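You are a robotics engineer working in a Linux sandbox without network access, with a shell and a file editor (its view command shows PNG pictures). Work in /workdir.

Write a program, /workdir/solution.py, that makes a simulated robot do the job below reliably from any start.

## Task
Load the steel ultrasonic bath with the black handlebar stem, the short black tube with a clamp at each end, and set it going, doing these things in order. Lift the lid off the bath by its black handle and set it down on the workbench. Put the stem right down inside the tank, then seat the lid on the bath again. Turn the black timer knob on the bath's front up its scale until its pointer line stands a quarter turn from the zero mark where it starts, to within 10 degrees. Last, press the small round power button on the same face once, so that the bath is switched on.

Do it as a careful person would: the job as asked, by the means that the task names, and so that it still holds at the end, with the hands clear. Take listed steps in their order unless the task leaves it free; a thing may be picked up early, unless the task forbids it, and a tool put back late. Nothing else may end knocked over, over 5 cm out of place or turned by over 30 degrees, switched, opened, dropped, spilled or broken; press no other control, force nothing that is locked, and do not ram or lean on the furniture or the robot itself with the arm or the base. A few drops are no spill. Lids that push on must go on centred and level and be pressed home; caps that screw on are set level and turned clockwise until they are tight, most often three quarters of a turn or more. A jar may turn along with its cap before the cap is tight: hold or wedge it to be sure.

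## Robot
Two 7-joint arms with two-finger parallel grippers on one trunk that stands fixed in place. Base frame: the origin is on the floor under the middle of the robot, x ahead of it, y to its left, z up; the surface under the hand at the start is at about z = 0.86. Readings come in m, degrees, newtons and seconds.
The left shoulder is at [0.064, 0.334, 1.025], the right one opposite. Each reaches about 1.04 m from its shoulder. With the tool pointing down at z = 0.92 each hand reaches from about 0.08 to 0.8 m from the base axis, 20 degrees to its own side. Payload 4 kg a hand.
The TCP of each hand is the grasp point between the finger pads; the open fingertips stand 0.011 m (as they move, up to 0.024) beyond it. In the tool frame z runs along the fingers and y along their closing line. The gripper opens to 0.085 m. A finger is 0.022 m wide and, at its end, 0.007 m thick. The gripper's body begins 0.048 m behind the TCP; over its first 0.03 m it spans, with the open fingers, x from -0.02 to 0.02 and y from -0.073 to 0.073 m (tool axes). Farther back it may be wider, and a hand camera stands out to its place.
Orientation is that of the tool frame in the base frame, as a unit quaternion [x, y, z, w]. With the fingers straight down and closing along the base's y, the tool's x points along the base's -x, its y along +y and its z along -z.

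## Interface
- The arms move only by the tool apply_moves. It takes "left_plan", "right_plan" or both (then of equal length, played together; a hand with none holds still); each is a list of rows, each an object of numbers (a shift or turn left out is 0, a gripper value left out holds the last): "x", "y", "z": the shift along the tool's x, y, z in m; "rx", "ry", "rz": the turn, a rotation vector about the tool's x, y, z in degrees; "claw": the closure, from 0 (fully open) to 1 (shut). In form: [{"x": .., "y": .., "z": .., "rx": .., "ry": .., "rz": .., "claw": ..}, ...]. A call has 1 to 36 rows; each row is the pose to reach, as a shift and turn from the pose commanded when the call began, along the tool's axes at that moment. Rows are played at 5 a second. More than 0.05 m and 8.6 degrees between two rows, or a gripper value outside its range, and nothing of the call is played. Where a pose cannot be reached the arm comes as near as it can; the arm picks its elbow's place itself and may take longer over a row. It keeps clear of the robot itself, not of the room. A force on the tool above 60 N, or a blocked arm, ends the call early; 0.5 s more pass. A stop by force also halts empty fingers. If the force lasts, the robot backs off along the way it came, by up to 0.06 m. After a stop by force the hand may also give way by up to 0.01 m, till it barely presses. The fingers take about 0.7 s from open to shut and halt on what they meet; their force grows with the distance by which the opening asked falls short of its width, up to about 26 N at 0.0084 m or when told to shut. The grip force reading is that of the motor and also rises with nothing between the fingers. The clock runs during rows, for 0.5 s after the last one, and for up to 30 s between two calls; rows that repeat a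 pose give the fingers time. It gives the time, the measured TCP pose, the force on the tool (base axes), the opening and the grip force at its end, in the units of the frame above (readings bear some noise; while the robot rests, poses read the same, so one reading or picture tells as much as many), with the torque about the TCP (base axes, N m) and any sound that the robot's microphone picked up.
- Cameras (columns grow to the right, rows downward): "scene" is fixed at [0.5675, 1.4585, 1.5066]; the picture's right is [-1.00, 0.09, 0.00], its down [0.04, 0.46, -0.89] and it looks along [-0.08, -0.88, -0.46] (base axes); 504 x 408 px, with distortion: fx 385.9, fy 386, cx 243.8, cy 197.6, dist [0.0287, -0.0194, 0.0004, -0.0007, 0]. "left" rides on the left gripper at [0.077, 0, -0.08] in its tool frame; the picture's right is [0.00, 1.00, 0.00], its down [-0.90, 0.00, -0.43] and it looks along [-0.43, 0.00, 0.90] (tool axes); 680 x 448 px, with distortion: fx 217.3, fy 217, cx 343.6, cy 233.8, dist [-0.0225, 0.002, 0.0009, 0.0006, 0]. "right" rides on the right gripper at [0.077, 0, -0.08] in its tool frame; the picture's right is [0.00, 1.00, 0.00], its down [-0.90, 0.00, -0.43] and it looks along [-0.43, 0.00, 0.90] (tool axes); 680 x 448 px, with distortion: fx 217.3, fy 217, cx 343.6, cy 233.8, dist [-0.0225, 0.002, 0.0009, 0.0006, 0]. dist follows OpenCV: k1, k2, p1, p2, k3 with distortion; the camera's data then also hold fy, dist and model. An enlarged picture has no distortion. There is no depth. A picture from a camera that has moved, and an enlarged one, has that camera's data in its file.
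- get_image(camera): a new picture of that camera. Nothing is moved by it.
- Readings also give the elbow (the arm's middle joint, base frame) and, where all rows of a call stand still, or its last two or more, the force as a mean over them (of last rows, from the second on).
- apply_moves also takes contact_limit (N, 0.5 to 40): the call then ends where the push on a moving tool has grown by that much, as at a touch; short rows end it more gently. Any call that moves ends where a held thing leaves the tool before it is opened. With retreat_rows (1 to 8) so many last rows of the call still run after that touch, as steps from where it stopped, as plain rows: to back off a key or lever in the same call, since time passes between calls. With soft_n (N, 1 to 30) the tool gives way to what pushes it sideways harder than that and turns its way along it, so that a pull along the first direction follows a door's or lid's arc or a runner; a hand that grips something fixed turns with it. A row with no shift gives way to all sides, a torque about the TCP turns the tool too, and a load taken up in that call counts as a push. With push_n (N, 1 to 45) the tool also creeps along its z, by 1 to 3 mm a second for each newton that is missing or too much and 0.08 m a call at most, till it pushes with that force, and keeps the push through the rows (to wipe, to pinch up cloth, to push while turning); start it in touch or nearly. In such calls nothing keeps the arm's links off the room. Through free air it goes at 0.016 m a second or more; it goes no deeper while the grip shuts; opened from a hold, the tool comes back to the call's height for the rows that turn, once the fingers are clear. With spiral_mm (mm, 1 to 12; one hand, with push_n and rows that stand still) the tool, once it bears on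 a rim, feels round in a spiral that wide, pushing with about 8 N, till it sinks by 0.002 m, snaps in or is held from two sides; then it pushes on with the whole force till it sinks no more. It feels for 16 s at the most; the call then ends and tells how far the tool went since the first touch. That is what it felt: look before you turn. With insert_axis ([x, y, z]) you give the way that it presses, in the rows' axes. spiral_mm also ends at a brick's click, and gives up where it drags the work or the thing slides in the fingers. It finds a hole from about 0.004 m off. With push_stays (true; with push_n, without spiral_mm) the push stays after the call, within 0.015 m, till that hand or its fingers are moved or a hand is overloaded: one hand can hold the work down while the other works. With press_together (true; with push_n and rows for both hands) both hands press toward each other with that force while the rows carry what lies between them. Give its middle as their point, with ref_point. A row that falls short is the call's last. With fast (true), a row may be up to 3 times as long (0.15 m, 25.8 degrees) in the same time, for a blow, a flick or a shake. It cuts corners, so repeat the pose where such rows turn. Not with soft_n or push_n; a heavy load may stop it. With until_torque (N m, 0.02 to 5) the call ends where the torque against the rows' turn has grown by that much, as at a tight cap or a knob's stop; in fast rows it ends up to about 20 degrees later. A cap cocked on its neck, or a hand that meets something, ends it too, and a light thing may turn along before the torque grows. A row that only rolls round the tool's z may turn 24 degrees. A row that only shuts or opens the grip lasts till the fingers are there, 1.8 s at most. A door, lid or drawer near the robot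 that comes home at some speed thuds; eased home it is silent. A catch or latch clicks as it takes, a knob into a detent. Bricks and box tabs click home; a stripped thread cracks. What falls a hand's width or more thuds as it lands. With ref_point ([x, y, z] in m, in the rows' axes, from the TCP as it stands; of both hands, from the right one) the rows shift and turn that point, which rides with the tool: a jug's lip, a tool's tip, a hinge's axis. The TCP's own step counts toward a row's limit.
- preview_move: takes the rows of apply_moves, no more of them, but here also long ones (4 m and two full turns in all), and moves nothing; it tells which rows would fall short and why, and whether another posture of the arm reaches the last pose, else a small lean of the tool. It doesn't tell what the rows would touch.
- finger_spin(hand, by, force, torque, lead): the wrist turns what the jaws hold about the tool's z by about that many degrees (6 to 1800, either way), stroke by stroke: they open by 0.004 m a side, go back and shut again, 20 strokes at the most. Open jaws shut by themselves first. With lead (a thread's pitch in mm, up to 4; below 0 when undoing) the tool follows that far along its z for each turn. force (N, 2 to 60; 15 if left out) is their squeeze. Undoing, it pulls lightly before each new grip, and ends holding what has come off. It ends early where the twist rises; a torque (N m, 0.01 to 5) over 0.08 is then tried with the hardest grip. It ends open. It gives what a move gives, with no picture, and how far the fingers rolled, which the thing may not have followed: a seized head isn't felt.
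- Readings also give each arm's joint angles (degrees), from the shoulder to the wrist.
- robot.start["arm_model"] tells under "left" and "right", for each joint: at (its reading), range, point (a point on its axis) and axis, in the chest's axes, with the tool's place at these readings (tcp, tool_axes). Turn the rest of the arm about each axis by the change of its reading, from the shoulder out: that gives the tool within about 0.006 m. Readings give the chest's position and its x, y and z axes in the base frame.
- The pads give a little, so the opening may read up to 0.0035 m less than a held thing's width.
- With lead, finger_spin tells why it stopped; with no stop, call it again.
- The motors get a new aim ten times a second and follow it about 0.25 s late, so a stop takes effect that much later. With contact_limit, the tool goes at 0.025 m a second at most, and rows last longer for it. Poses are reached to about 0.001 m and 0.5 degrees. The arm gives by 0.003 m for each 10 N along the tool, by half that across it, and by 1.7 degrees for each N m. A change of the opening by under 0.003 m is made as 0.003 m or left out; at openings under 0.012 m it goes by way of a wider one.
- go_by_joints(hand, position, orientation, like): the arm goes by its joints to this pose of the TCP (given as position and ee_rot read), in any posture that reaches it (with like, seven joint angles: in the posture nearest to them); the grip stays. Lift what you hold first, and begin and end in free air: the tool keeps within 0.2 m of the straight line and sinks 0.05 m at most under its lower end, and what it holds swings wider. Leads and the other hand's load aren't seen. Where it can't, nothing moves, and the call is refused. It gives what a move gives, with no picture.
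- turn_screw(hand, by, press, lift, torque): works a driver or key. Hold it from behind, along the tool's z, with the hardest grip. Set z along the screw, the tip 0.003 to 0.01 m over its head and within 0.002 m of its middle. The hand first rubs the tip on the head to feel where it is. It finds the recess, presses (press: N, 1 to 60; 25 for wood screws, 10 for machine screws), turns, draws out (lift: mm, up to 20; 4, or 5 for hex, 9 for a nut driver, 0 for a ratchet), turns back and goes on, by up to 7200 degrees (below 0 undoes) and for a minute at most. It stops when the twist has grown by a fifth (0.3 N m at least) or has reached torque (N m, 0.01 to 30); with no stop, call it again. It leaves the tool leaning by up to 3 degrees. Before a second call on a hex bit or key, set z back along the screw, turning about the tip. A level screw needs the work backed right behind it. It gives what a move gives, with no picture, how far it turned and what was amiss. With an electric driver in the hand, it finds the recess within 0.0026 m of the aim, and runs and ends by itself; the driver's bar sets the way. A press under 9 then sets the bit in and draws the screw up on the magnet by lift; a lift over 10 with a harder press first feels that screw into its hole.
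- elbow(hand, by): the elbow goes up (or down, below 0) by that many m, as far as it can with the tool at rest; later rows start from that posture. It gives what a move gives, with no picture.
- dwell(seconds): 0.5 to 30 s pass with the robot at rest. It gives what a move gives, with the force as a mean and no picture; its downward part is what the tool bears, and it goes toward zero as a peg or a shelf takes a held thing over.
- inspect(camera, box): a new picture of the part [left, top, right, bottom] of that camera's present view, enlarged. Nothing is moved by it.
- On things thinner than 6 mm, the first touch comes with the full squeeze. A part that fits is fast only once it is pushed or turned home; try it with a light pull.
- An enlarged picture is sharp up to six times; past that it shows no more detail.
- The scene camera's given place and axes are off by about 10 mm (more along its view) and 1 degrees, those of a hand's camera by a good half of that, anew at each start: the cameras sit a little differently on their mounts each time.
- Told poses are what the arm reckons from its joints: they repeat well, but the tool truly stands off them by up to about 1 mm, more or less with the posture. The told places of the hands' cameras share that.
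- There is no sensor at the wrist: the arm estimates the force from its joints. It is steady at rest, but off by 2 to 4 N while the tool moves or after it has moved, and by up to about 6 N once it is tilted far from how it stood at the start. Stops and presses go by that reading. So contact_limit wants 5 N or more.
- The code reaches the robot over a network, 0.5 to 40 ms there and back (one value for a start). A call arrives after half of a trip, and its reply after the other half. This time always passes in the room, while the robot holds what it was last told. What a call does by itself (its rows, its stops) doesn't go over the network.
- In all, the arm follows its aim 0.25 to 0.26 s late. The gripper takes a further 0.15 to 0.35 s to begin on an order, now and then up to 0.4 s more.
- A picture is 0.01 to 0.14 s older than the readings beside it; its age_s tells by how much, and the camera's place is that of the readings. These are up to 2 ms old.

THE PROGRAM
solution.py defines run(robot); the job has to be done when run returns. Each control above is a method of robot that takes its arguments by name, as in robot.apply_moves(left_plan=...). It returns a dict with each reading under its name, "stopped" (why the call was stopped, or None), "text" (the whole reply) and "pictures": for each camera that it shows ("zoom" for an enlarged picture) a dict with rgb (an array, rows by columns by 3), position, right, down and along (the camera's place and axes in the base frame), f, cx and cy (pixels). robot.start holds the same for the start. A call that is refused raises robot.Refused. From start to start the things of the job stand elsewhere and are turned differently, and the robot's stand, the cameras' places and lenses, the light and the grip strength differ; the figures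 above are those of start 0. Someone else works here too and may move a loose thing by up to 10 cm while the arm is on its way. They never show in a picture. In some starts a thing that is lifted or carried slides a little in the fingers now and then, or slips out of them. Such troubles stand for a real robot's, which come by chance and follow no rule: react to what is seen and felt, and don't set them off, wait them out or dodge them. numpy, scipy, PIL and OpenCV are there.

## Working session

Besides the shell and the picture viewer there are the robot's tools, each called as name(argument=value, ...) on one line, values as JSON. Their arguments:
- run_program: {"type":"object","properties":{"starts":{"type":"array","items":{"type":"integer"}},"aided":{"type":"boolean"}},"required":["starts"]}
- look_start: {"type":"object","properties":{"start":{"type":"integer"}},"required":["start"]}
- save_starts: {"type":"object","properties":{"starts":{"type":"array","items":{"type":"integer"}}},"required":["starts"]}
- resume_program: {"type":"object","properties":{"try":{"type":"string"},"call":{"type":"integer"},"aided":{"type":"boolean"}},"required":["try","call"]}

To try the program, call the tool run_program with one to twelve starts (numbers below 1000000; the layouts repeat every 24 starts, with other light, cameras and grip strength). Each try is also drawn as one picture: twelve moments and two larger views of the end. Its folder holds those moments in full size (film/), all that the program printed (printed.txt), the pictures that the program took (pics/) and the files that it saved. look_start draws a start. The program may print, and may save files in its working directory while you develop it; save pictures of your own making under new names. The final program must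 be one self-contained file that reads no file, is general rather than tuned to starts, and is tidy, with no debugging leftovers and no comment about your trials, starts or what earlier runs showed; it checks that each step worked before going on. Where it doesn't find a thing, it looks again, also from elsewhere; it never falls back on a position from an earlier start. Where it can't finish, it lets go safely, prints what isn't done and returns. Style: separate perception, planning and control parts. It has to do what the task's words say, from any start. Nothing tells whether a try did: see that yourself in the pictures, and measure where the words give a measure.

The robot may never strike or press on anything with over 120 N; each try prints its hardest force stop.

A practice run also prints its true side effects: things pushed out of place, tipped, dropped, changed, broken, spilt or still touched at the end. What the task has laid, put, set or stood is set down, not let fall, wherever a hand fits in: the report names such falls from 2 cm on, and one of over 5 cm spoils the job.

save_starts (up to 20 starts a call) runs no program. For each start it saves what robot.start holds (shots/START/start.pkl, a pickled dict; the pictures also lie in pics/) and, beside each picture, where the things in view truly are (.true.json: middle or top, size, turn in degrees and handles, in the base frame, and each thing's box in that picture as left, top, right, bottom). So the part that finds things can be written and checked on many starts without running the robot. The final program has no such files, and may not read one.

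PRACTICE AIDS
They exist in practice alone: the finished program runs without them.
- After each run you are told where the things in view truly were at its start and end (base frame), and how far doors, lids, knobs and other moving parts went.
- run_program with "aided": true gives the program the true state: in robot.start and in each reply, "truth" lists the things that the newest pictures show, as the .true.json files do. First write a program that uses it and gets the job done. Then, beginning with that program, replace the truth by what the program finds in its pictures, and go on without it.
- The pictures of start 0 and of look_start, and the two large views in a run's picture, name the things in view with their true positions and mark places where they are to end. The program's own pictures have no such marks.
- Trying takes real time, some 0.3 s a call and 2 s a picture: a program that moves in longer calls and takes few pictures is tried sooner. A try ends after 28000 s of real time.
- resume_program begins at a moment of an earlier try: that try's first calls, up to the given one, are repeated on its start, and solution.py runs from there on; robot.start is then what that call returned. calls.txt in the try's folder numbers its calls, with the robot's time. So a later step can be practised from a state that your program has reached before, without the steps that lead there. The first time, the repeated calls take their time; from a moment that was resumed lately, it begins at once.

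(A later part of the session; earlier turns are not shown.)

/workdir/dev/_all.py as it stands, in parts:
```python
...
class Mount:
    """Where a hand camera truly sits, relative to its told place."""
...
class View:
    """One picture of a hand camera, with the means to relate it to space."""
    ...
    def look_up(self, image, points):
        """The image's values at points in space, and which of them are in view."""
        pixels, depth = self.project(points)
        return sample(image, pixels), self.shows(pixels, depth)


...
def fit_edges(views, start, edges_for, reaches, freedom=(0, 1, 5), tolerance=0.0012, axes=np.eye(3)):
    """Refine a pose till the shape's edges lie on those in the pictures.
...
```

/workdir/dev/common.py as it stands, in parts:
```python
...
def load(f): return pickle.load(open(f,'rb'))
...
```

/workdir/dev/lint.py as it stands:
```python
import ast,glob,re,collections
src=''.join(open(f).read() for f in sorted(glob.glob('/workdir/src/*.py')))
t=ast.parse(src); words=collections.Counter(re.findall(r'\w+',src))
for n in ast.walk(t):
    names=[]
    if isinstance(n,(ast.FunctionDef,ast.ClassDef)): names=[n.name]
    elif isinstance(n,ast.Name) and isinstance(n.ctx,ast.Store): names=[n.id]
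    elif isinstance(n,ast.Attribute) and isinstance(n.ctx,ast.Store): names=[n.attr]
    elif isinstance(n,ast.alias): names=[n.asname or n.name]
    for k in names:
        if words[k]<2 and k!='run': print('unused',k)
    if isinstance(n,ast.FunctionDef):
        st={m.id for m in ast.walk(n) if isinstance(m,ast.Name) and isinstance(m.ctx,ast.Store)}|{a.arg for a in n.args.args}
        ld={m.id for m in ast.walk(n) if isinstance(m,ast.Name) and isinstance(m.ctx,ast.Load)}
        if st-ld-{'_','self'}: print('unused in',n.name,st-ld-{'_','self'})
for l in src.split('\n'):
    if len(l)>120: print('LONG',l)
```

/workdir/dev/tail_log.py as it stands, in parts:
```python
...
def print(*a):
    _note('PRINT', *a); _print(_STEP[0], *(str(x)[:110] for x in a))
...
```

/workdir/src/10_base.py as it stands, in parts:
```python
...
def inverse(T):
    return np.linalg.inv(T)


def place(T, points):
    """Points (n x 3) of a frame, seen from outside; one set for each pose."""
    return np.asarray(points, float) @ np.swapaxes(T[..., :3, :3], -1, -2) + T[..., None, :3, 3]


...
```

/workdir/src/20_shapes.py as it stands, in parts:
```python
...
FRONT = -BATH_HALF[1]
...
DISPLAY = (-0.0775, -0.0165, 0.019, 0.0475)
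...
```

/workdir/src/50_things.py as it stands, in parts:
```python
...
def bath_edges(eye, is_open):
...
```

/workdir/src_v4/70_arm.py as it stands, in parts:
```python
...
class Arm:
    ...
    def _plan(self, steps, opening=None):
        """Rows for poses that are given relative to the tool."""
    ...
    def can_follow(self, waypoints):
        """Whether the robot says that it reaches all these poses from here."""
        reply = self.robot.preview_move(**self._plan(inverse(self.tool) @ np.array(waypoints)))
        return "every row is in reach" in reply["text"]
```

```bash
cd /workdir && cat src/30_view.py src/35_calib.py src/40_match.py | cut -c1-140
```

```text
# =============================================================================
# Perception: pictures
# =============================================================================

class Mount:
    """Where a hand camera truly sits, relative to its told place."""

    def __init__(self):
        self.error = np.eye(4)


class View:
    """One picture of a hand camera, with the means to relate it to space."""

    def __init__(self, picture, mount, tool, opening):
        self.rgb = np.ascontiguousarray(picture["rgb"])
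        u, _, vt = np.linalg.svd(np.column_stack([picture[k] for k in ("right", "down", "along")]))
        self.told = pose(picture["position"], u @ vt)
        self.mount = mount
        self.focal = np.array([picture["f"], picture.get("fy", picture["f"])])
        self.centre = np.array([picture["cx"], picture["cy"]])
        self.distortion = np.array(picture.get("dist", np.zeros(5)), float)
        self.size = np.array(self.rgb.shape[1::-1])
        self.log = np.log(self.rgb.astype(np.float32) + 6.0)
        self.colour = cv2.GaussianBlur(self.log, (0, 0), 0.8)
        self.grey = self.colour.mean(axis=2)
        self.clear = self._clear_of_hand(tool, opening)

    @property
    def camera(self):
        return self.told @ self.mount.error

    @property
    def eye(self):
        return origin(self.camera)

    def _clear_of_hand(self, tool, opening):
        covered = np.zeros(self.grey.shape, np.uint8)
        for part in hand_parts(round(opening, 3))[:11]:
            pixels, depth = self.project(place(tool, part))
            if (depth > 0.01).any():
                hull = cv2.convexHull(np.clip(pixels[depth > 0.01], -4000, 4000).astype(np.int32))
                cv2.fillConvexPoly(covered, hull, 1)
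        reach = int(0.05 * self.focal[0])
        return cv2.distanceTransform(1 - covered, cv2.DIST_L2, 3) > reach

    def project(self, points):
        """Pixels and depths of points."""
        camera = self.camera
        local = (points - origin(camera)) @ camera[:3, :3]
        depth = local[..., 2]
        x, y = (local[..., k] / np.maximum(depth, 1e-3) for k in (0, 1))
        k1, k2, p1, p2, k3 = self.distortion
        r2 = np.minimum(x * x + y * y, 5.0)
        radial = 1 + r2 * (k1 + r2 * (k2 + r2 * k3))
        tangential = x * x + y * y < 5.0
        bent = np.stack([x * radial + tangential * (2 * p1 * x * y + p2 * (r2 + 2 * x * x)),
                         y * radial + tangential * (2 * p2 * x * y + p1 * (r2 + 2 * y * y))], -1)
        return bent * self.focal + self.centre, depth

    def rays(self, pixels):
        """Directions of pixels in the camera's own axes."""
        matrix = np.array([[self.focal[0], 0, self.centre[0]], [0, self.focal[1], self.centre[1]], [0, 0, 1]])
        flat = cv2.undistortPointsIter(np.asarray(pixels, float).reshape(-1, 1, 2), matrix, self.distortion,
                                       None, None, (cv2.TERM_CRITERIA_COUNT, 12, 0))[:, 0]
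        return np.c_[flat, np.ones(len(flat))]

    def shows(self, pixels, depth=1.0):
        """Which pixels lie in the picture and are not covered by the hand."""
        inside = np.all((pixels >= 2) & (pixels <= self.size - 3), axis=-1) & (depth > 0.02)
        index = np.clip(np.rint(pixels), 0, self.size - 1).astype(int)
        return inside & self.clear[index[..., 1], index[..., 0]]

    def look_up(self, image, points):
        """The image's values at points in space, and which of them are in view."""
        pixels, depth = self.project(points)
        return sample(image, pixels), self.shows(pixels, depth)


class Lens:
    """What the camera of the open hand would show from other poses of the tool."""

    def __init__(self, view, tool):
        self.view, self.tool = view, tool
        self.in_tool = origin(inverse(tool) @ view.camera)
        self.depth_in_picture = cv2.distanceTransform(np.pad(view.clear, 1).astype(np.uint8), cv2.DIST_L2, 3)

    def off_centre(self, tools, targets):
        """From 0, where all targets are in the middle of the picture, to 1 and over, where one is at its rim."""
        inside, seen = self.view.look_up(self.depth_in_picture, place(self.tool @ inverse(tools), targets))
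        return 1.1 - (inside * seen).min(-1) / self.depth_in_picture.max()


def sample(image, pixels):
    """Bilinear values of an image at pixels of any array shape."""
    flat = np.clip(pixels, -10, 10000).reshape(-1, 2).astype(np.float32)
    count, width = len(flat), 1024
    flat = np.vstack([flat, np.zeros((width - count % width, 2), np.float32)]).reshape(-1, width, 2)
    values = cv2.remap(image, flat, None, cv2.INTER_LINEAR, borderMode=cv2.BORDER_REPLICATE)
    return values.reshape((-1,) + image.shape[2:])[:count].reshape(pixels.shape[:-1] + image.shape[2:])


def level_grid(low, high, cell, z):
    """Points (nx x ny x 3) of a level grid."""
    xs, ys = (np.arange(a, b, cell) for a, b in zip(low, high))
    return np.stack(np.broadcast_arrays(xs[:, None], ys[None, :], z), -1)


# =============================================================================
# Perception: how the hand camera sits on its mount
# =============================================================================

def grain_features(view, bench, radius=0.42, cell=0.0015):
    """Features of the bench's top as seen from straight above: places, descriptors and rays."""
    low = view.eye[:2] - radius
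    grid = level_grid(low, low + 2 * radius, cell, bench)
    grey, seen = view.look_up(view.grey, grid)
    image = np.clip(90 * (grey - ndimage.uniform_filter(grey, 41)) * 2 + 128, 0, 255).astype(np.uint8)
    usable = cv2.erode(seen.astype(np.uint8), np.ones((9, 9)))
    keys, descriptors = cv2.SIFT_create(1500, contrastThreshold=0.02).detectAndCompute(image, usable)
    if len(keys) < 2:
        return None
    points = np.c_[low + cell * np.array([key.pt[::-1] for key in keys]), np.full(len(keys), bench)]
    return points, descriptors, view.rays(view.project(points)[0])


def matched_rays(views, bench):
    """For features seen twice: the told camera pose and the ray, in either picture."""
    features = [(view, grain_features(view, bench)) for view in views]
    matches = []
    for (view_a, a), (view_b, b) in combinations([pair for pair in features if pair[1]], 2):
        near = np.linalg.norm(a[0][:, None] - b[0][None], axis=-1) < 0.035
        for pair in cv2.BFMatcher().knnMatch(a[1], b[1], k=2, mask=near.astype(np.uint8)):
            if len(pair) == 2 and pair[0].distance < 0.65 * pair[1].distance:
                matches.append((view_a.told, a[2][pair[0].queryIdx], view_b.told, b[2][pair[0].trainIdx]))
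    return [np.array(column) for column in zip(*matches)]


def calibrate(mount, views):
    """Correct the mount so that the wood grain falls on the same spots in all views. Gives the bench's height."""
    def error_of(values):
        return pose(values[:3]) @ spin(values[3:6])

    def misses(values, told_a, rays_a, told_b, rays_b):
        spots = []
        for told, rays in ((told_a, rays_a), (told_b, rays_b)):
            camera = told @ error_of(values)
            direction = (camera[:, :3, :3] @ rays[..., None])[..., 0]
            spots.append(origin(camera) + direction * (BENCH_HEIGHT + values[6] - camera[:, 2, 3:]) / direction[:, 2:])
        expected_spread = np.r_[0.005, 0.005, 0.007, 0.01, 0.01, 0.01, 0.0005]
        return np.r_[(spots[0] - spots[1])[:, :2].ravel() * 1000, np.tile(0.3 * values / expected_spread, 100)]

    values = np.zeros(7)
    for scales in ((6, 2), (2, 1)):
        matches = matched_rays(views, BENCH_HEIGHT + values[6])
        if not matches or len(matches[0]) < 100:
            raise Trouble("the pictures show too little of the bench")
        for scale in scales:
            fit = least_squares(misses, values, args=matches, loss="cauchy", f_scale=scale, x_scale=1e-3, max_nfev=20)
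            values = fit.x
        mount.error = error_of(values)
    return BENCH_HEIGHT + values[6]


# =============================================================================
# Perception: finding a known shape
# =============================================================================

Found = namedtuple("Found", "pose score shape", defaults=[None])
NOTHING = Found(np.eye(4), 0.0)
# Edge points of a shape as one camera sees it, each with the edge's direction, its outward
# side, and whether the inward side has to be the darker one.
Edges = namedtuple("Edges", "points tangents outward dark")


def best_of(finds):
    return max(finds, key=lambda found: found.score, default=NOTHING)


def contrast_score(views, poses, dark, light, full=0.6, hidden=0.3):
    """How well, from -1 to 1, each pose puts the dark points on darker pixels than their light partners."""
    total, weight = np.zeros(len(poses)), np.zeros(len(poses))
    inner, outer = place(poses, dark), place(poses, light)
    for view in views:
        low, seen_low = view.look_up(view.grey, inner)
        high, seen_high = view.look_up(view.grey, outer)
        seen = seen_low & seen_high
        total += (np.clip((high - low) / full, -1, 1) * seen).sum(-1)
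        weight += seen.sum(-1) + hidden / len(views) * (~seen).sum(-1)
    return total / weight


def dark_spots(views, low, high, cell, z, span, contrast=0.6):
    """Grid points at height z that are darker than their surroundings in most views that show them."""
    grid = level_grid(low, high, cell, z)
    votes, shown = np.zeros(grid.shape[:2]), np.zeros(grid.shape[:2])
    for view in views:
        grey, seen = view.look_up(view.grey, grid)
        around = ndimage.maximum_filter(np.where(seen, grey, 0), int(span / cell))
        votes += seen & (grey < around - contrast)
        shown += seen
    return grid[votes > 0.6 * shown]


def best_distinct(poses, scores, count, apart=0.03):
    kept = []
    for i in np.argsort(-scores)[:200 * count]:
        if all(np.linalg.norm(origin(poses[i]) - origin(poses[j])) > apart for j in kept):
            kept.append(i)
        if len(kept) == count:
            break
    return poses[kept]


def climb(score, start, steps):
    """The best pose near the start, by ever finer level shifts and turns."""
    moves = np.array(list(product((0, -1, 1, -2, 2), repeat=3)), float)
    for length, degrees in steps:
        poses = pose(origin(start) + length * moves * (1, 1, 0)) @ turn(Z, degrees * moves[:, 2]) \
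            @ pose(rotation=start[:3, :3])
        scores = score(poses)
        start = poses[np.argmax(scores)]
    return Found(start, float(scores.max()))


def search_level(views, spots, yaws, dark, light, count):
    """The few best places of a shape among the given spots and turns."""
    if not len(spots):
        return []
    poses = (pose(spots)[:, None] @ turn(Z, yaws)).reshape(-1, 4, 4)
    for stride, keep in ((9, 12000), (3, 2000), (1, 2000)):
        scores = contrast_score(views, poses, dark[::stride], light[::stride])
        order = np.argsort(-scores)[:keep]
        poses, scores = poses[order], scores[order]
    return sorted((climb(lambda near: contrast_score(views, near, dark, light, full=1.0), T,
                         ((0.003, 3.0), (0.0015, 1.5), (0.001, 0.7)))
                   for T in best_distinct(poses, scores, count)), key=lambda found: -found.score)


def straight_edge(a, b, outward, dark, spacing):
    points = along([a, b], spacing)
    return Edges(points, *(np.tile(unit(v), (len(points), 1)) for v in (np.subtract(b, a), outward)),
                 np.full(len(points), dark))


def outline_edges(corners, dark, spacing, sides=(0, 1, 2, 3), inset=0.004):
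    """Edges along chosen sides of a rectangle."""
    ends = [(corners[side], corners[(side + 1) % 4]) for side in sides]
    return joined([straight_edge(a + inset * unit(b - a), b - inset * unit(b - a),
                                 (a + b) / 2 - corners.mean(0), dark, spacing) for a, b in ends])


def silhouette_edges(cylinders, eye, spacing, grain=0.0004):
    """The outline of a dark thing made of cylinders, as seen from the eye."""
    hulls = [cylinder_rims(*cylinder, count=20) for cylinder in cylinders]
    middle = np.vstack(hulls).mean(0)
    ahead = unit(middle - eye)
    right = unit(np.cross(ahead, np.eye(3)[np.argmin(np.abs(ahead))]))
    axes, focal = np.array([right, np.cross(ahead, right), ahead]), np.linalg.norm(middle - eye) / grain

    def flatten(points):
        local = (points - eye) @ axes.T
        return focal * local[:, :2] / np.maximum(local[:, 2:], 0.01), local[:, 2]

    corner = flatten(np.vstack(hulls))[0].min(0) - 12
    mask = np.zeros((np.ptp(flatten(np.vstack(hulls))[0], axis=0)[::-1] + 24).astype(int), np.uint8)
    for hull in hulls:
        cv2.fillConvexPoly(mask, cv2.convexHull(np.rint(flatten(hull)[0] - corner).astype(np.int32)), 1)
    contour = np.vstack(cv2.findContours(mask, cv2.RETR_EXTERNAL, cv2.CHAIN_APPROX_NONE)[0])[::int(spacing / grain), 0]
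    slopes = np.gradient(cv2.GaussianBlur(mask.astype(np.float32), (0, 0), 3))
    outward = -unit(np.stack([slope[contour[:, 1], contour[:, 0]] for slope in slopes[::-1]], -1))
    pixels, depths = flatten(np.vstack([np.linspace(*np.split(hull, 2), 12).reshape(-1, 3) for hull in hulls]))
    depth = depths[np.argmin(np.linalg.norm((contour + corner)[:, None] - pixels, axis=-1), axis=1)]
    points = eye + (np.c_[(contour + corner) / focal, np.ones(len(depth))] * depth[:, None]) @ axes
    return Edges(points, (outward[:, ::-1] * (-1, 1)) @ axes[:2], outward @ axes[:2], np.ones(len(points), bool))


def joined(edge_sets):
    return Edges(*(np.concatenate(part) for part in zip(*edge_sets)))


def find_edges(view, T, edges, reach):
    """For each edge point the strongest step in the picture across the edge, within reach (m).

    Gives which points are in view, which found a step, where (pixels), and the pixel normals.
    """
    pixels, depth = view.project(place(T, edges.points))
    tangent = unit(view.project(place(T, edges.points + 0.001 * edges.tangents))[0] - pixels)
    normal = np.stack([-tangent[:, 1], tangent[:, 0]], -1)
    side = np.sum((view.project(place(T, edges.points + 0.001 * edges.outward))[0] - pixels) * normal, -1)
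    normal *= np.where(side < 0, -1, 1)[:, None]
    span = np.maximum(2.0, reach * view.focal[0] / np.maximum(depth, 0.03))
    offsets = np.linspace(-1, 1, 41) * span[:, None]
    line = pixels[:, None] + offsets[..., None] * normal[:, None]
    step = sum(sample(view.colour, line + k * tangent[:, None] + normal[:, None])
               - sample(view.colour, line + k * tangent[:, None] - normal[:, None]) for k in (-1.5, 0, 1.5)) / 3
    linear = np.exp(sample(view.grey, line))
    strength = np.where(edges.dark[:, None], step.mean(-1), np.sqrt((step ** 2).mean(-1)))
    rank = strength * linear * (1 - 0.4 * np.linspace(-1, 1, 41) ** 2)
    best = np.argmax(rank, axis=1)
    rows = np.arange(len(best))
    seen = view.shows(line[:, 0], depth) & view.shows(line[:, -1], depth)
    hit = seen & (strength[rows, best] > 0.06) & (best > 0) & (best < 40)
    return seen, hit, line[rows, best], normal


def fit_edges(views, start, edges_for, reaches, freedom=(0, 1, 5), tolerance=0.0012, axes=np.eye(3)):
    """Refine a pose till the shape's edges lie on those in the pictures.

    edges_for(eye) gives the edges seen from a point of the shape's frame. freedom lists the
    coordinates that may change: shifts along the axes (0 to 2) and turns about them (3 to 5).
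    The score is the share of the edge points in view that end within the tolerance.
    """
    def moved(T, values):
        change = np.zeros(6)
        change[list(freedom)] = values
        return pose(origin(T) + axes @ change[:3]) @ spin(axes @ change[3:] * 10) @ pose(rotation=T[:3, :3])

    def misses(values, T, matches):
        out = []
        for view, points, pixels, normal in matches:
            predicted, depth = view.project(place(moved(T, values), points))
            out.append(np.sum((predicted - pixels) * normal, -1) * depth / view.focal[0])
        return np.concatenate(out)

    T, score = start, 0.0
    for reach in reaches:
        matches, shown = [], 0
        for view in views:
            edges = edges_for(place(inverse(T), [view.eye])[0])
            seen, hit, pixels, normal = find_edges(view, T, edges, reach)
            matches.append((view, edges.points[hit], pixels[hit], normal[hit]))
            shown += seen.sum()
        if sum(len(match[1]) for match in matches) < 20:
            return Found(T, 0.0)
        fit = least_squares(misses, np.zeros(len(freedom)), args=(T, matches), loss="cauchy",
                            f_scale=reach / 4, x_scale=1e-3, max_nfev=15)
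        T, score = moved(T, fit.x), np.sum(np.abs(fit.fun) < tolerance) / shown
    return Found(T, float(score))
```

```bash
cd /workdir && sed -n 60,210p src/50_things.py; cat src/55_room.py src/60_kin.py
```

```text
        light.append(((0.094 - 0.008 * abs(y)) * end, 0.02 * y, 0))
    order = np.arange(len(dark)) * 7 % len(dark)
    return np.array(dark)[order], np.array(light)[order]


def fit_stem(views, start, shape, reaches=(0.008, 0.004, 0.003), **options):
    found = fit_edges(views, start, lambda eye: silhouette_edges(shape.parts, eye, 0.003), reaches, **options)
    return found._replace(shape=shape)


def align_stem(views, start, shape):
    """The level pose near the start at which the stem's outline parts the darkest from the lightest."""
    outlines = [silhouette_edges(shape.parts, place(inverse(start), [view.eye])[0], 0.006) for view in views]

    def score(poses):
        return sum(contrast_score([view], poses, points - 0.003 * outward, points + 0.003 * outward, full=1.5)
                   for view, (points, _, outward, _) in zip(views, outlines))

    return climb(score, start, ((0.007, 4.5), (0.004, 2.5), (0.002, 1.2))).pose


def search_stem(views, surface, low, high):
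    """The stem, lying on the surface between two corners."""
    spots = surface.dark_spots(views, low, high, 0.006, 0.02, 0.07)
    finds = search_level(views, spots, np.arange(0, 180, 10.0), *stem_probes(), 6)
    starts = [(at_height(find.pose, surface.z + shape.height) @ turn(Z, flip), shape)
              for find in finds[:2] if find.score > 0.6 for shape, flip in product(STEM_SHAPES, (0, 180))]
    return best_of(fit_stem(views, align_stem(views, T, shape), shape, (0.005, 0.003, 0.003)) for T, shape in starts)


def fit_held_stem(view, tool, grip, shape):
    """The stem between the fingers, where it may have swung down about the pads."""
    parts = [(*place(inverse(grip), ends), radius) for *ends, radius in shape.parts]
    downward = -np.sign(grip[0, 3] * grip[1, 1])
    fits = [fit_edges([view], tool @ turn(Y, downward * swing), lambda eye: silhouette_edges(parts, eye, 0.003),
                      (0.006, 0.004, 0.003), (1, 4), 0.002, tool[:3, :3]) for swing in (0, 8, 16, 24)]
    found = next(found for found in fits if found.score > best_of(fits).score - 0.05)
    return Found(found.pose @ inverse(grip), found.score, shape)


def lies_in_tank(stem, bath):
    points = place(inverse(bath) @ stem.pose, stem.shape.points)
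    return np.all(np.abs(points[:, :2]) < TANK_HALF + 0.008) and points[:, 2].max() < BATH_TOP - 0.02


# =============================================================================
# Perception: the lid
# =============================================================================

def lid_probes():
    """Pairs of a point on the handle and one on the plate beside it."""
    xs = np.linspace(-0.03, 0.03, 7)
    dark = [(x, 0, 0) for x in xs for _ in (-1, 1)]
    light = [(x, 0.013 * side, 0) for x in xs for side in (-1, 1)]
    for end, y in product((-1, 1), (-1, 0, 1)):
        dark.append((0.03 * end, 0, 0))
        light.append((0.075 * end, 0.012 * y, 0))
    order = np.arange(len(dark)) * 7 % len(dark)
    return np.array(dark)[order], np.array(light)[order]


def handle_edges(eye):
    return silhouette_edges(HANDLE_PARTS, eye, 0.002)


def lid_edges(eye):
    return joined([handle_edges(eye),
                   outline_edges(rectangle(LID_HALF, LID_THICKNESS), False, 0.006, inset=0.008)])


def plain_steel(view):
    """The pixels that show neither wood nor an edge."""
    edge = ndimage.gaussian_gradient_magnitude(view.grey, 1.5) > 0.025
    return (~wood_mask(view) & ~edge).astype(np.float32)


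def align_lid(view, start):
    """The lid shifted lengthwise to where the picture changes most across its edges, to the dark or to a gleam."""
    edges = lid_edges(place(inverse(start), [view.eye])[0])
    poses = start @ shift(np.linspace(-0.02, 0.02, 41))
    sides = [place(poses, edges.points + offset * edges.outward) for offset in (-0.002, 0.0025)]
    (inner, outer), seen = view.look_up(view.colour, np.array(sides))
    contrast = np.minimum(np.linalg.norm(outer - inner, axis=-1) / 0.6, 1)
    return poses[np.argmax(np.where(seen.all(0), contrast, 0.6).sum(-1))]


def fit_handle(view, start, **options):
    roughly = fit_edges([view], start, handle_edges, (0.008, 0.004), **options).pose
    return fit_edges([view], align_lid(view, roughly), handle_edges, (0.003, 0.002), **options)


def fit_lid(view, steel, start):
    """The outline and the handle have to match, with plain steel between them; the handle tells the pose."""
    whole = fit_edges([view], start, lid_edges, (0.012, 0.006, 0.003))
    handle = fit_handle(view, whole.pose)
    plate = level_grid(0.01 - LID_HALF, LID_HALF - 0.008, 0.008, LID_THICKNESS).reshape(-1, 3)
    plain, seen = view.look_up(steel, place(handle.pose, plate[np.any(np.abs(plate[:, :2]) > (0.055, 0.025), axis=1)]))
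    plainness = (plain * seen).sum() / max(seen.sum(), len(seen) / 2)
    return Found(handle.pose, (whole.score + handle.score) / 2 * min(plainness / 0.9, 1) ** 2)


def search_lid(view, surface, low, high):
    """The lid, lying on the surface between two corners."""
    steel = plain_steel(view)
    spots = surface.dark_spots([view], low, high, 0.004, HANDLE_HEIGHT, 0.03, contrast=0.3)
    plain, seen = view.look_up(steel, spots[:, None] + circle(-HANDLE_HEIGHT * Z, X, Y, 0.06, 16))
    spots = spots[(plain * seen).sum(1) > 0.6 * np.maximum(seen.sum(1), 8)]
    finds = search_level([view], spots, np.arange(-180, 0, 6.0), *lid_probes(), 4)
    return best_of(fit_lid(view, steel, raised(find.pose, -HANDLE_HEIGHT)) for find in finds if find.score > 0.12)


# =============================================================================
# Perception: the timer knob and the display
# =============================================================================

def pointer_angle(view, bath):
    """How far the knob's white line stands clockwise from the zero mark at the top; None if no line shows."""
    across, outward = np.linspace(-0.003, 0.003, 13), np.linspace(0.0045, 0.0095, 6)
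    strip = np.stack(np.broadcast_arrays(across, 0.0, outward[:, None]), -1).reshape(-1, 3)
    offsets = np.arange(-0.002, 0.0021, 0.001)
    centres = bath @ pose(KNOB - KNOB_LENGTH * Y) @ shift(offsets[:, None], 0.0, offsets)
    guesses = (centres[:, :, None] @ turn(Y, np.arange(0, 360, 4.0))).reshape(-1, 4, 4)
    grey, seen = view.look_up(view.grey, place(guesses, strip))
    grey = grey.reshape(len(guesses), len(outward), len(across))
    beside = np.maximum(grey[..., 0], grey[..., -1])
    contrast = (grey[..., 5:8].mean(-1) - beside).min(-1) * seen.all(-1)
    best = np.argmax(contrast)
    if contrast[best] < 0.35:
        return None
    weights = np.maximum(np.exp(grey[best]) - 1.3 * np.exp(beside[best])[:, None], 1e-6)
    drift = np.polyfit(outward, weights @ across / weights.sum(1), 1)[0]
    x, _, z = (inverse(bath) @ guesses[best])[:3, :3] @ (drift, 0, 1)
    return float(wrap(np.degrees(np.arctan2(x, z)) - 135) + 135)


def display_is_lit(view, bath):
    """Whether green letters glow in the display."""
    left, right, bottom, top = DISPLAY
    points = [(x, FRONT, z) for x in np.linspace(left + 0.007, right - 0.007, 48)
              for z in np.linspace(bottom + 0.006, top - 0.006, 16)]
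    red, green, _ = view.look_up(view.colour, place(bath, points))[0].T
    glowing = (green > np.percentile(green, 20) + 1.0) & (green > np.log(90)) & (green > red - 0.03)
    return glowing.mean() > 0.06


# =============================================================================
# Perception: free space over the bench
# =============================================================================

def wood_mask(view):
    """The pixels that have the colour of the bench's top."""
    red, green, blue = np.moveaxis(view.colour, 2, 0)
    yellowness, redness = green - blue, red - green
    warm = view.clear & (yellowness > 0.22) & (view.grey > np.percentile(view.grey, 95) - 1.0)
    if warm.mean() < 0.02:
        return np.zeros(view.grey.shape, bool)
    wood = ((yellowness > 0.55 * np.median(yellowness[warm])) & (redness > -0.03) & (redness < yellowness + 0.12)
            & (view.grey > np.median(view.grey[warm]) - 1.1))
    return view.clear & (cv2.medianBlur(wood.astype(np.uint8), 3) > 0)


def bench_outline(wood):
    """The pixels that have the bench behind them."""
    count, labels, stats, _ = cv2.connectedComponentsWithStats(wood.astype(np.uint8))
    large = (stats[:, cv2.CC_STAT_AREA] > 0.01 * wood.size) & (np.arange(count) > 0)
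    outline = np.zeros(wood.shape, np.uint8)
    if large.any():
        cv2.fillConvexPoly(outline, cv2.convexHull(cv2.findNonZero(large[labels].astype(np.uint8))), 1)
    return cv2.erode(outline, np.ones((9, 9)))


class Room:
    """What stands on the bench, carved out of a block of cells by every view that sees wood through them."""

    CELL, FINE, HEIGHT = 0.008, 0.002, 0.26

    def __init__(self, bench, low, high):
        self.bench, self.low, self.high = bench, np.array(low), np.array(high)
        heights = bench + np.arange(self.CELL / 2, self.HEIGHT, self.CELL)
        self.cells = np.stack([level_grid(low, high, self.CELL, z) for z in heights], 2).astype(np.float32)
        self.doubts = np.zeros(self.cells.shape[:3], np.int16)  # below zero where the cell is known to be free
        self.top = level_grid(low, high, self.FINE, bench)
        self.slants = np.full((2,) + self.top.shape[:2], 1.2, np.float32)  # of the two steepest looks at the top
        self.clean = np.zeros((2,) + self.top.shape[:2], bool)

    def add(self, view):
        wood = wood_mask(view)
        verdict = np.where(cv2.erode(wood.astype(np.uint8), np.ones((3, 3))), -1, bench_outline(wood).astype(int))
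        undecided = self.doubts >= 0
        verdicts, seen = view.look_up(verdict.astype(np.float32), self.cells[undecided])
        free, covered = seen & (verdicts < -0.9), seen & (verdicts > 0)
        self.doubts[undecided] = np.where(free, -1, self.doubts[undecided] + covered)
        if wood.any():
            self._add_top(view, wood | (view.grey > np.median(view.grey[wood])))

    def _add_top(self, view, wood):
        layers, seen = view.look_up(np.dstack([view.grey, wood.astype(np.float32)]), self.top)
        step = ndimage.morphological_gradient(layers[..., 0], 3)
        clean = (layers[..., 1] > 0.5) & (step < 0.33)
        slant = np.linalg.norm(self.top[..., :2] - view.eye[:2], axis=-1) / (view.eye[2] - self.bench)
        slants = np.concatenate([self.slants, np.where(ndimage.binary_erosion(seen), slant, 9.0)[None]])
        order = np.argsort(slants, axis=0, kind="stable")[:2]
        self.slants = np.take_along_axis(slants, order, 0)
        self.clean = np.take_along_axis(np.concatenate([self.clean, clean[None]]), order, 0)

    def leave_out(self, T, low, high):
        """Forget what lies in a box of the frame T: a thing that is reckoned with by its own shape."""
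        inside = box_distance(place(inverse(T), self.cells.reshape(-1, 3)), low, high) < 0
        self.doubts[inside.reshape(self.doubts.shape)] = -1

    def clutter_distance(self):
        """A function that gives the distance of points from the things on the bench, flat ones and shadows apart."""
        filled = (self.doubts >= 2) & (self.cells[..., 2] > self.bench + self.CELL)
        labels, _ = ndimage.label(filled, np.ones((3, 3, 3)))
        standing = np.isin(labels, np.unique(labels[:, :, :3])) & filled
        field = (ndimage.distance_transform_edt(~standing) - ndimage.distance_transform_edt(standing)) * self.CELL

        def distance(points):
            index = (points - self.cells[0, 0, 0]) / self.CELL
            return ndimage.map_coordinates(field, np.moveaxis(index, -1, 0), order=1, mode="constant", cval=0.1)
        return distance

    def bare_distance(self):
        """A function that gives how far points lie inside the bare parts of the bench's top."""
        labels, _ = ndimage.label(~self.clean.all(axis=0), np.ones((3, 3)))
        taken = (labels > 0) & (np.bincount(labels.ravel())[labels] > 25)
        field = ndimage.distance_transform_edt(~taken) * self.FINE

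        def distance(points):
            index = (points[..., :2] - self.low) / self.FINE
            return ndimage.map_coordinates(field, np.moveaxis(index, -1, 0), order=0, mode="constant", cval=0.0)
        return distance


# =============================================================================
# Planning: the arm
# =============================================================================

DOWN = turn(Y, 180.0)


def tool_attitude(heading, lean, roll):
    """Fingers down, leaning forward along the heading; with no roll the camera is behind and below."""
    return turn(Z, heading) @ turn(Y, 180.0 - np.asarray(lean, float)) @ turn(Z, roll)


def backed(T, distance):
    return T @ shift(z=-distance)


class Chain:
    """One arm's kinematics, for many postures at once. Joint angles are in radians."""

    LONGEST_STRETCH = 0.724  # from shoulder to wrist, with the elbow still a little bent

    def __init__(self, model, chest):
        self.reference = np.radians(model["at"])
        self.limits = np.radians(model["range"])
        self.points = place(chest, model["point"])
        self.axes = unit(np.array(model["axis"]) @ chest[:3, :3].T)
        u, _, vt = np.linalg.svd(np.transpose(model["tool_axes"]))
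        self.tool = chest @ pose(model["tcp"], u @ vt)
        self.shoulder = np.array([*self.points[0, :2], self.points[1, 2]])

    def forward(self, q):
        """Tool poses, and each joint's point and axis."""
        R, t = np.tile(np.eye(3), (len(q), 1, 1)), np.zeros((len(q), 3))
        points, axes = [], []
        for point, axis, angle in zip(self.points, self.axes, (q - self.reference).T):
            points.append(R @ point + t)
            axes.append(R @ axis)
            K = np.cross(np.eye(3), axis)
            R = R @ (np.eye(3) + np.sin(angle)[:, None, None] * K + (1 - np.cos(angle))[:, None, None] * (K @ K))
            t = points[-1] - R @ point
        return pose(t, R) @ self.tool, np.stack(points, 1), np.stack(axes, 1)

    def solve(self, q, goal, rounds):
        """Damped steps towards the goal. Gives the postures, what is left of the error, and the elbows."""
        for _ in range(rounds + 1):
            T, points, axes = self.forward(q)
            error = np.c_[origin(goal) - origin(T), 0.3 * rotation_vector(goal @ inverse(T))]
            J = np.concatenate([np.cross(axes, origin(T)[:, None] - points), 0.3 * axes], -1)
            step = (J @ np.linalg.solve(np.swapaxes(J, 1, 2) @ J + 1e-4 * np.eye(6), error[..., None]))[..., 0]
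            step *= np.minimum(1, 0.4 / (np.abs(step).max(1, keepdims=True) + 1e-9))
            q = np.clip(q + step, *self.limits.T)
        return q, np.linalg.norm(error, axis=1), points[:, 3]

    def track(self, q, path, distance):
        """The least freedom, in degrees, that each posture keeps while the tool follows the path.

        It is bounded by the joints' limits, the elbow's room and the forearm's distance from things.
        """
        freedom = np.full(len(q), 90.0)
        side = np.sign(self.shoulder[1])
        for goal in path:
            q, error, elbow = self.solve(q, goal, 3)
            to_limit = np.degrees(np.minimum(q - self.limits[:, 0], self.limits[:, 1] - q)).min(1)
            forearm = np.linspace(origin(backed(goal, WRIST_TO_TCP)), elbow, 6)
            room = 300 * np.min([elbow[:, 2] - self.shoulder[2] - 0.1, side * elbow[:, 1] + 0.02,
                                 distance(forearm).min(0) - 0.04], axis=0)
            freedom = np.minimum(freedom, np.minimum(to_limit, room) - 5000 * np.maximum(error - 0.002, 0))
        return freedom

    def postures_for(self, waypoints, present, distance):
        """Postures in which the arm can begin a path, each with its merit, the best first."""
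        path = densify(waypoints, 0.04, 10.0)
        wrist = origin(backed(path[0], WRIST_TO_TCP))
        towards = np.sign(self.axes[0, 2]) * np.radians(bearing(wrist - self.shoulder))
        seeds = [(towards + swivel, 0.5, swivel, 1.3, forearm, bend, roll)
                 for swivel, (forearm, bend), roll in product(
                     (0, -0.5, 0.5, -1.1, 1.1), ((0, 1.1), (-2, -0.8), (2, -0.8)), (-2, 0, 2))]
        q, error, _ = self.solve(np.vstack([present, seeds]), path[0], 25)
        q = q[error < 0.002]
        if not len(q):
            return []
        freedom = self.track(q, path, distance)
        merit = (np.minimum(freedom, 20) - 0.02 * np.degrees(np.abs(q - present)).max(1)
                 - 0.03 * np.degrees(np.abs(q[:, 2]) + np.abs(q[:, 4])))
        postures = []
        for i in np.argsort(-merit):
            if freedom[i] > 1 and all(np.abs(q[i] - other).max() > 0.3 for other, _ in postures):
                postures.append((q[i], float(merit[i])))
        return postures

    def stretch(self, T):
        """By how much the wrist of each tool pose lies beyond the arm's comfortable reach."""
        return np.linalg.norm(origin(backed(T, WRIST_TO_TCP)) - self.shoulder, axis=-1) - self.LONGEST_STRETCH

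    def within_reach(self, T):
        """The tool pose, drawn towards the shoulder on its level as far as the reach needs."""
        wrist = origin(backed(T, WRIST_TO_TCP)) - self.shoulder
        allowed = np.sqrt(max((self.LONGEST_STRETCH - 0.005) ** 2 - wrist[2] ** 2, 0.01))
        return pose(-max(np.hypot(*wrist[:2]) - allowed, 0) * unit(wrist * (1, 1, 0))) @ T
```

```bash
cd /workdir && python - <<'E'
p='src/70_arm.py'
s=open(p).read()
old='''        reply = self.robot.preview_move(**self._plan(inverse(self.tool) @ np.array(waypoints)))
        return "every row is in reach" in reply["text"]
'''
new='''        try:
            reply = self.robot.preview_move(**self._plan(inverse(self.tool) @ np.array(waypoints)))
        except self.robot.Refused:
            return False
        return "every row is in reach" in reply["text"]
'''
assert old in s
open(p,'w').write(s.replace(old,new))
E
cat dev/common.py; cat dev/tail_log.py | head -90; grep -n "display\|pointer" runs/036_start63/notes.txt
```

```text
import sys,glob,pickle,json,time
src=''.join(open(f).read() for f in sorted(glob.glob('/workdir/src/*.py')))
import os
if open('/workdir/dev/_all.py').read()!=src:
    open(f'/workdir/dev/_all{os.getpid()}.tmp','w').write(src); os.replace(f'/workdir/dev/_all{os.getpid()}.tmp','/workdir/dev/_all.py')
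from _all import *
def flat_pose(x, y, z, yaw): return shift(x, y, z) @ turn(Z, yaw)
def load(f): return pickle.load(open(f,'rb'))
def truth(s):
    T={}
    for c in ['scene','left','right']:
        for t in json.load(open(f'/workdir/shots/{s%24}/pics/000_{c}.true.json'))['things']: T[t['name']]=t
    return T
def tpose(t,z): return flat_pose(t['centre'][0],t['centre'][1],z,t['yaw'])
def rpose(r,h): return pose(r[h+'_position'],Rotation.from_quat(r[h+'_ee_rot']).as_matrix())
def start_view(s,h):
    d=load(f'/workdir/shots/{s}/start.pkl'); return View(d['pictures'][h],Mount(),rpose(d,h),d[h+'_width'])
def dots(im,v,P,col=(0,255,0),sc=1):
    uv,d=v.project(np.asarray(P).reshape(-1,3))
    for u in uv[d>0.01]:
        if abs(u).max()<5000: cv2.circle(im,tuple(int(round(k)) for k in (u+0.5)*sc-0.5),0 if sc==1 else 1,col,-1)
def tile(ims,cols,f='view/t.png'):
    ims=list(ims)
    while len(ims)%cols: ims.append(np.zeros_like(ims[0]))
    cv2.imwrite('/workdir/'+f,np.vstack([np.hstack(ims[i:i+cols]) for i in range(0,len(ims),cols)])[:,:,::-1])
def survey(f):
    d=load(f); m=Mount(); d['views']=[View(p,m,t,min(o,0.085)) for p,t,o in d['data']]; d['mount']=m; return d
def tilt_of(T): return np.degrees(np.arccos(np.clip(T[..., 2, 2], -1.0, 1.0)))
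def show(T): return f"{np.round(origin(T)*1000,1)} yaw {yaw_of(T):.2f} tilt {tilt_of(T):.2f}"
def overlay(v,T,edges_for,half=0.1,size=440,g=0.6):
    c,d=v.project(origin(T)); r=half*v.focal[0]/d; sc=size/(2*r)
    M=np.array([[sc,0,size/2-sc*c[0]],[0,sc,size/2-sc*c[1]]])
    im=cv2.warpAffine((255*(v.rgb/255.)**g).astype(np.uint8),M,(size,size),flags=cv2.INTER_CUBIC)
    e=edges_for(place(inverse(T),[v.eye])[0]); uv,dd=v.project(place(T,e.points)); uv=uv*sc+M[:,2]
    for u in uv[dd>0.01]:
        if abs(u).max()<5000: cv2.circle(im,tuple(int(round(k)) for k in u),1,(0,255,0),-1)
    return im
def runlog(r):
    d=load(glob.glob(f'/workdir/runs/{r}*/log.pkl')[0]); V=[]
    for e in d['log']:
        if e['picture']['rgb'].ndim<3: e['picture']['rgb']=cv2.imdecode(e['picture']['rgb'],1)
        m=Mount(); m.error=d['log'][-1]['error'] if e['side']==d['log'][-1]['side'] else np.eye(4); v=View(e['picture'],m,e['tool'],e['opening']); v.e=e; v.tool=e['tool']; V.append(v)
    d['V']=V; d['side']=d['log'][-1]['side']; st=d['start']
    d['chain']=Chain(st['arm_model'][d['side']],pose(st['chest position'],np.transpose(st['chest axes']))); return d
def label(v,i):
    im=cv2.resize(v.rgb,(680,448)).copy(); cv2.putText(im,f"{i} {v.e['step']} t={v.e['time']:.0f}",(5,18),0,0.6,(0,255,0),2); return im


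# ---- development only
import pickle as _pk, time as _time, sys as _sys
_LOG, _STEP, _JOB, _LINES = [], ["survey"], [], []
_print = print
def _note(*a):
    _LINES.append(' '.join(str(x) for x in a))
def print(*a):
    _note('PRINT', *a); _print(_STEP[0], *(str(x)[:110] for x in a))
def tilt_of(T): return np.degrees(np.arccos(np.clip(T[..., 2, 2], -1.0, 1.0)))
def _sh(T): return f"{np.round(origin(T)*1000,1)} y{yaw_of(T):.1f} t{tilt_of(T):.1f}"
_view_of = Arm.view_of
def _logged(self, picture):
    p = dict(picture); p['rgb'] = cv2.imencode('.png', np.ascontiguousarray(p['rgb']), [cv2.IMWRITE_PNG_COMPRESSION, 1])[1]
    _LOG.append(dict(picture=p, tool=self.tool, opening=min(self.opening, FULL_OPENING), side=self.side,
                     error=self.mount.error.copy(), time=self.reading["time_s"], joints=self.joints, step=_STEP[0]))
    _note(f"  picture {len(_LOG)-1} t={self.reading['time_s']} by {_sys._getframe(2).f_code.co_name}")
    return _view_of(self, picture)
Arm.view_of = _logged
def _wrap(name):
    f = getattr(Job, name)
    def g(self, *a, **k):
        _STEP[0] = name; _JOB[:] = [self]; _note('STEP', name, self.arm.reading['time_s'], 'calls', _CALLS[0])
        r = f(self, *a, **k); _note('  ->', r); return r
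    g.__name__ = name
    setattr(Job, name, g)
for _n in ("lid_is_off", "take_off_lid", "stem_is_in", "load_stem", "lid_is_seated", "seat_lid", "timer_is_set", "turn_knob", "bath_is_on", "press_button"):
    _wrap(_n)
_DEPTH = [0]
def _spy(name, start=None):
    f = globals()[name]
    def g(*a, **k):
        _DEPTH[0] += 1
        try: r = f(*a, **k)
        finally: _DEPTH[0] -= 1
        if _DEPTH[0] == 0:
            if isinstance(r, Found):
                extra = '' if start is None else 'moved ' + _sh(inverse(a[start]) @ r.pose)
                if name == 'fit_held_stem': extra = 'moved ' + _sh(a[2] @ inverse(a[1]) @ r.pose)
                _note(f"    {name} {r.score:.2f} {_sh(r.pose)} {'' if r.shape is None else r.shape.widths[0]} {extra}")
            else: _note(f"    {name} {r}")
        return r
    globals()[name] = g
for _n, _s in (("fit_edges", 1), ("fit_stem", 1), ("fit_held_stem", None), ("search_stem", None), ("search_lid", None), ("search_bath", None), ("pointer_angle", None), ("display_is_lit", None), ("calibrate", None)):
    _spy(_n, _s)
_begin = Hand.begin
def _b(self, ways, purpose):
    w = _begin(self, ways, purpose); _note(f"    way to {purpose}: {len(ways)} ways, merit {w.merit:.1f}, end {_sh(w.waypoints[-1])}", np.round(np.degrees(self.arm.joints)), w.detail[1:3] if purpose == 'the knob' else ('grip ' + _sh(w.detail[0]) + f' {w.detail[1]:.3f} low ' + _sh(w.detail[3][-1])) if purpose == 'carry the stem' else ''); return w
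Hand.begin = _b
_pinch = Arm.pinch
def _p(self, *a):
    try: _pinch(self, *a)
    finally: _note('    pinch', self.opening, self.force)
Arm.pinch = _p
_feel = Hand.feel_along
def _f(self, w, *a, **k):
    try: return _feel(self, w, *a, **k)
    finally: _note('    felt: left', np.round(1000 * (origin(w[-1]) - origin(self.arm.tool)), 1), self.arm.force)
Hand.feel_along = _f
_lower = Hand.lower
def _l(self, w, *a, **k):
    _lower(self, w, *a, **k); _note('    lowered: above the planned end by', np.round(1000 * (self.arm.tool[2, 3] - w[-1][2, 3]), 1), self.arm.force, self.arm._value('moment'))
Hand.lower = _l
_CALLS = [0]
class _Spy:
    def __init__(self, robot): self._r = robot
    def __getattr__(self, n):
        f = getattr(self._r, n)
        if n in ('start', 'Refused') or not callable(f): return f
        def g(**k):
            try: r = f(**k); _CALLS[0] += 1
            except self._r.Refused as e: _note(f'    refused {n}', str(e)[:150]); raise
            if r.get('stopped'): _note(f'    stop (call {_CALLS[0]})', r['stopped'][:150])
            if r.get('heard'): _note(f'    heard (call {_CALLS[0]})', r['heard'])
            if n == 'preview_move' and 'every row is in reach' not in r['text']: _note('    preview', r['text'][:200].replace('\n', ' '))
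            return r
        return g
_run = run
def run(robot):
    np.set_printoptions(precision=4, suppress=True, linewidth=200)
    t0 = _time.time()
    try:
        _run(_Spy(robot))
    finally:
        w = _JOB[0].world if _JOB else None
        _note('real', round(_time.time() - t0), 'cpu', round(_time.process_time()))
        start = {k: v for k, v in robot.start.items() if k != "pictures"}
        open('notes.txt', 'w').write('\n'.join(_LINES) + '\n')
        _pk.dump(dict(log=_LOG, start=start, bath=w and w.bath, bench=w and w.bench, lid=w and w.lid, stem=w and w.stem and (w.stem.pose, STEM_SHAPES.index(w.stem.shape))), open("log.pkl", "wb"))
142:    pointer_angle 0.22214745929164792
143:    display_is_lit False
158:    pointer_angle 89.08447884667493
159:    display_is_lit False
165:    pointer_angle 89.58397812131628
166:    display_is_lit False
177:    pointer_angle 89.79406478046587
178:    display_is_lit True
```

```bash
cd /workdir/dev && cat > lit_margin.py <<'E'
from common import *
import re
rows=[]
for d in sorted(glob.glob('/workdir/runs/0[23][2367]_start*')):
    if not os.path.exists(d+'/log.pkl') or int(os.path.basename(d)[:3])<27: continue
    L=load(d+'/log.pkl'); notes=open(d+'/notes.txt').read().split('\n')
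    if L['bath'] is None: continue
    out=[]
    for i,l in enumerate(notes):
        m=re.match(r'\s+picture (\d+) .* by read_panel',l)
        if not m: continue
        e=L['log'][int(m.group(1))]
        p=dict(e['picture']); p['rgb']=cv2.imdecode(p['rgb'],1) if p['rgb'].ndim<3 else p['rgb']
        mt=Mount(); mt.error=e['error']; v=View(p,mt,e['tool'],e['opening'])
        f=fit_edges([v],L['bath'],lambda eye:bath_edges(eye,False),(0.006,0.002,0.001))
        left,right,bottom,top=DISPLAY
        pts=[(x,FRONT,z) for x in np.linspace(left+0.007,right-0.007,48) for z in np.linspace(bottom+0.006,top-0.006,16)]
        red,green,_=v.look_up(v.colour,place(f.pose,pts))[0].T
        a=green>np.percentile(green,20)+1.0; b=green>np.log(90); c=green>red-0.03
        out.append(f"{(a&b&c).mean():.2f}({np.exp(np.percentile(green,92))-6:.0f},{np.percentile(green,92)-np.percentile(green,20):.1f},{np.median((green-red)[green>np.percentile(green,90)]):+.2f})")
    print(os.path.basename(d),' '.join(out[-2:]),flush=True)
E
python lit_margin.py
```

```text
027_start13 0.00(5,0.1,+0.37) 0.31(230,2.4,+0.04)
027_start14 0.00(5,0.2,+0.34) 0.00(6,0.2,+0.38)
027_start15 0.00(6,0.2,+0.43) 0.34(248,2.5,-0.00)
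027_start16 0.00(6,0.3,+0.32) 0.29(248,2.5,-0.01)
027_start17 0.00(9,0.1,+0.67) 0.30(255,2.3,+0.00)
027_start20 0.00(35,1.4,-0.31) 0.28(245,2.5,+0.04)
027_start21 0.00(5,0.1,+0.33) 0.32(253,2.3,+0.01)
027_start22 0.00(4,0.2,+0.24) 0.28(249,2.9,+0.10)
027_start23 
027_start30 0.00(9,0.2,+0.52) 0.31(254,2.3,+0.00)
027_start42 0.00(7,0.2,+0.41) 0.34(247,2.3,+0.02)
027_start43 0.00(6,0.2,+0.43) 0.00(8,0.1,+0.55)
032_start37 0.00(5,0.1,+0.35) 0.32(238,2.5,+0.03)
032_start38 0.00(6,0.2,+0.42) 0.25(240,2.4,-0.01)
032_start39 0.00(10,0.1,+0.74) 0.33(255,2.1,+0.00)
032_start47 0.00(5,0.2,+0.32) 0.28(220,2.5,+0.01)
032_start54 0.00(7,0.1,+0.56) 0.28(247,2.4,+0.01)
032_start67 0.00(6,0.2,+0.40) 0.30(222,2.5,+0.03)
033_start48 0.00(6,0.1,+0.43) 0.32(251,2.4,+0.01)
033_start49 0.00(6,0.2,+0.36) 0.30(254,2.5,+0.01)
033_start50 0.00(7,0.1,+0.59) 0.30(245,2.3,+0.01)
033_start51 0.00(5,0.2,+0.30) 0.29(252,2.7,+0.04)
033_start52 0.00(9,0.1,+0.63) 0.31(246,2.3,+0.02)
033_start53 0.00(9,0.1,+0.73) 0.33(255,2.2,+0.00)
033_start55 0.00(4,0.2,+0.24) 0.32(252,2.5,+0.02)
033_start56 0.00(5,0.1,+0.42) 0.33(242,2.5,+0.02)
033_start62 0.00(5,0.1,+0.42) 0.30(236,2.5,+0.10)
033_start91 0.00(8,0.2,+0.51) 0.30(254,2.2,+0.00)
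036_start115 0.00(8,0.2,+0.50) 0.28(252,2.5,+0.01)
036_start63 0.00(4,0.2,+0.29) 0.26(223,2.6,+0.03)
036_start71 0.00(7,0.1,+0.50) 0.35(254,2.2,+0.00)
036_start73 0.00(6,0.2,+0.42) 0.31(254,2.5,+0.00)
036_start78 0.00(9,0.1,+0.65) 0.30(255,2.3,+0.00)
036_start86 0.00(6,0.3,+0.33) 0.31(247,2.7,+0.03)
```

```bash
cd /workdir && cat src/*.py > solution.py && (cd dev && python lint.py) ; python -c "import ast;ast.parse(open('/workdir/solution.py').read())" && grep -n -i "open(\|pickle\|truth\|debug\|start [0-9]" solution.py; wc -l solution.py; md5sum solution.py; rm -rf src_v5; cp -r src src_v5
```

```text
2032 solution.py
185477433330b7c86bd1472f25df679c  solution.py
```

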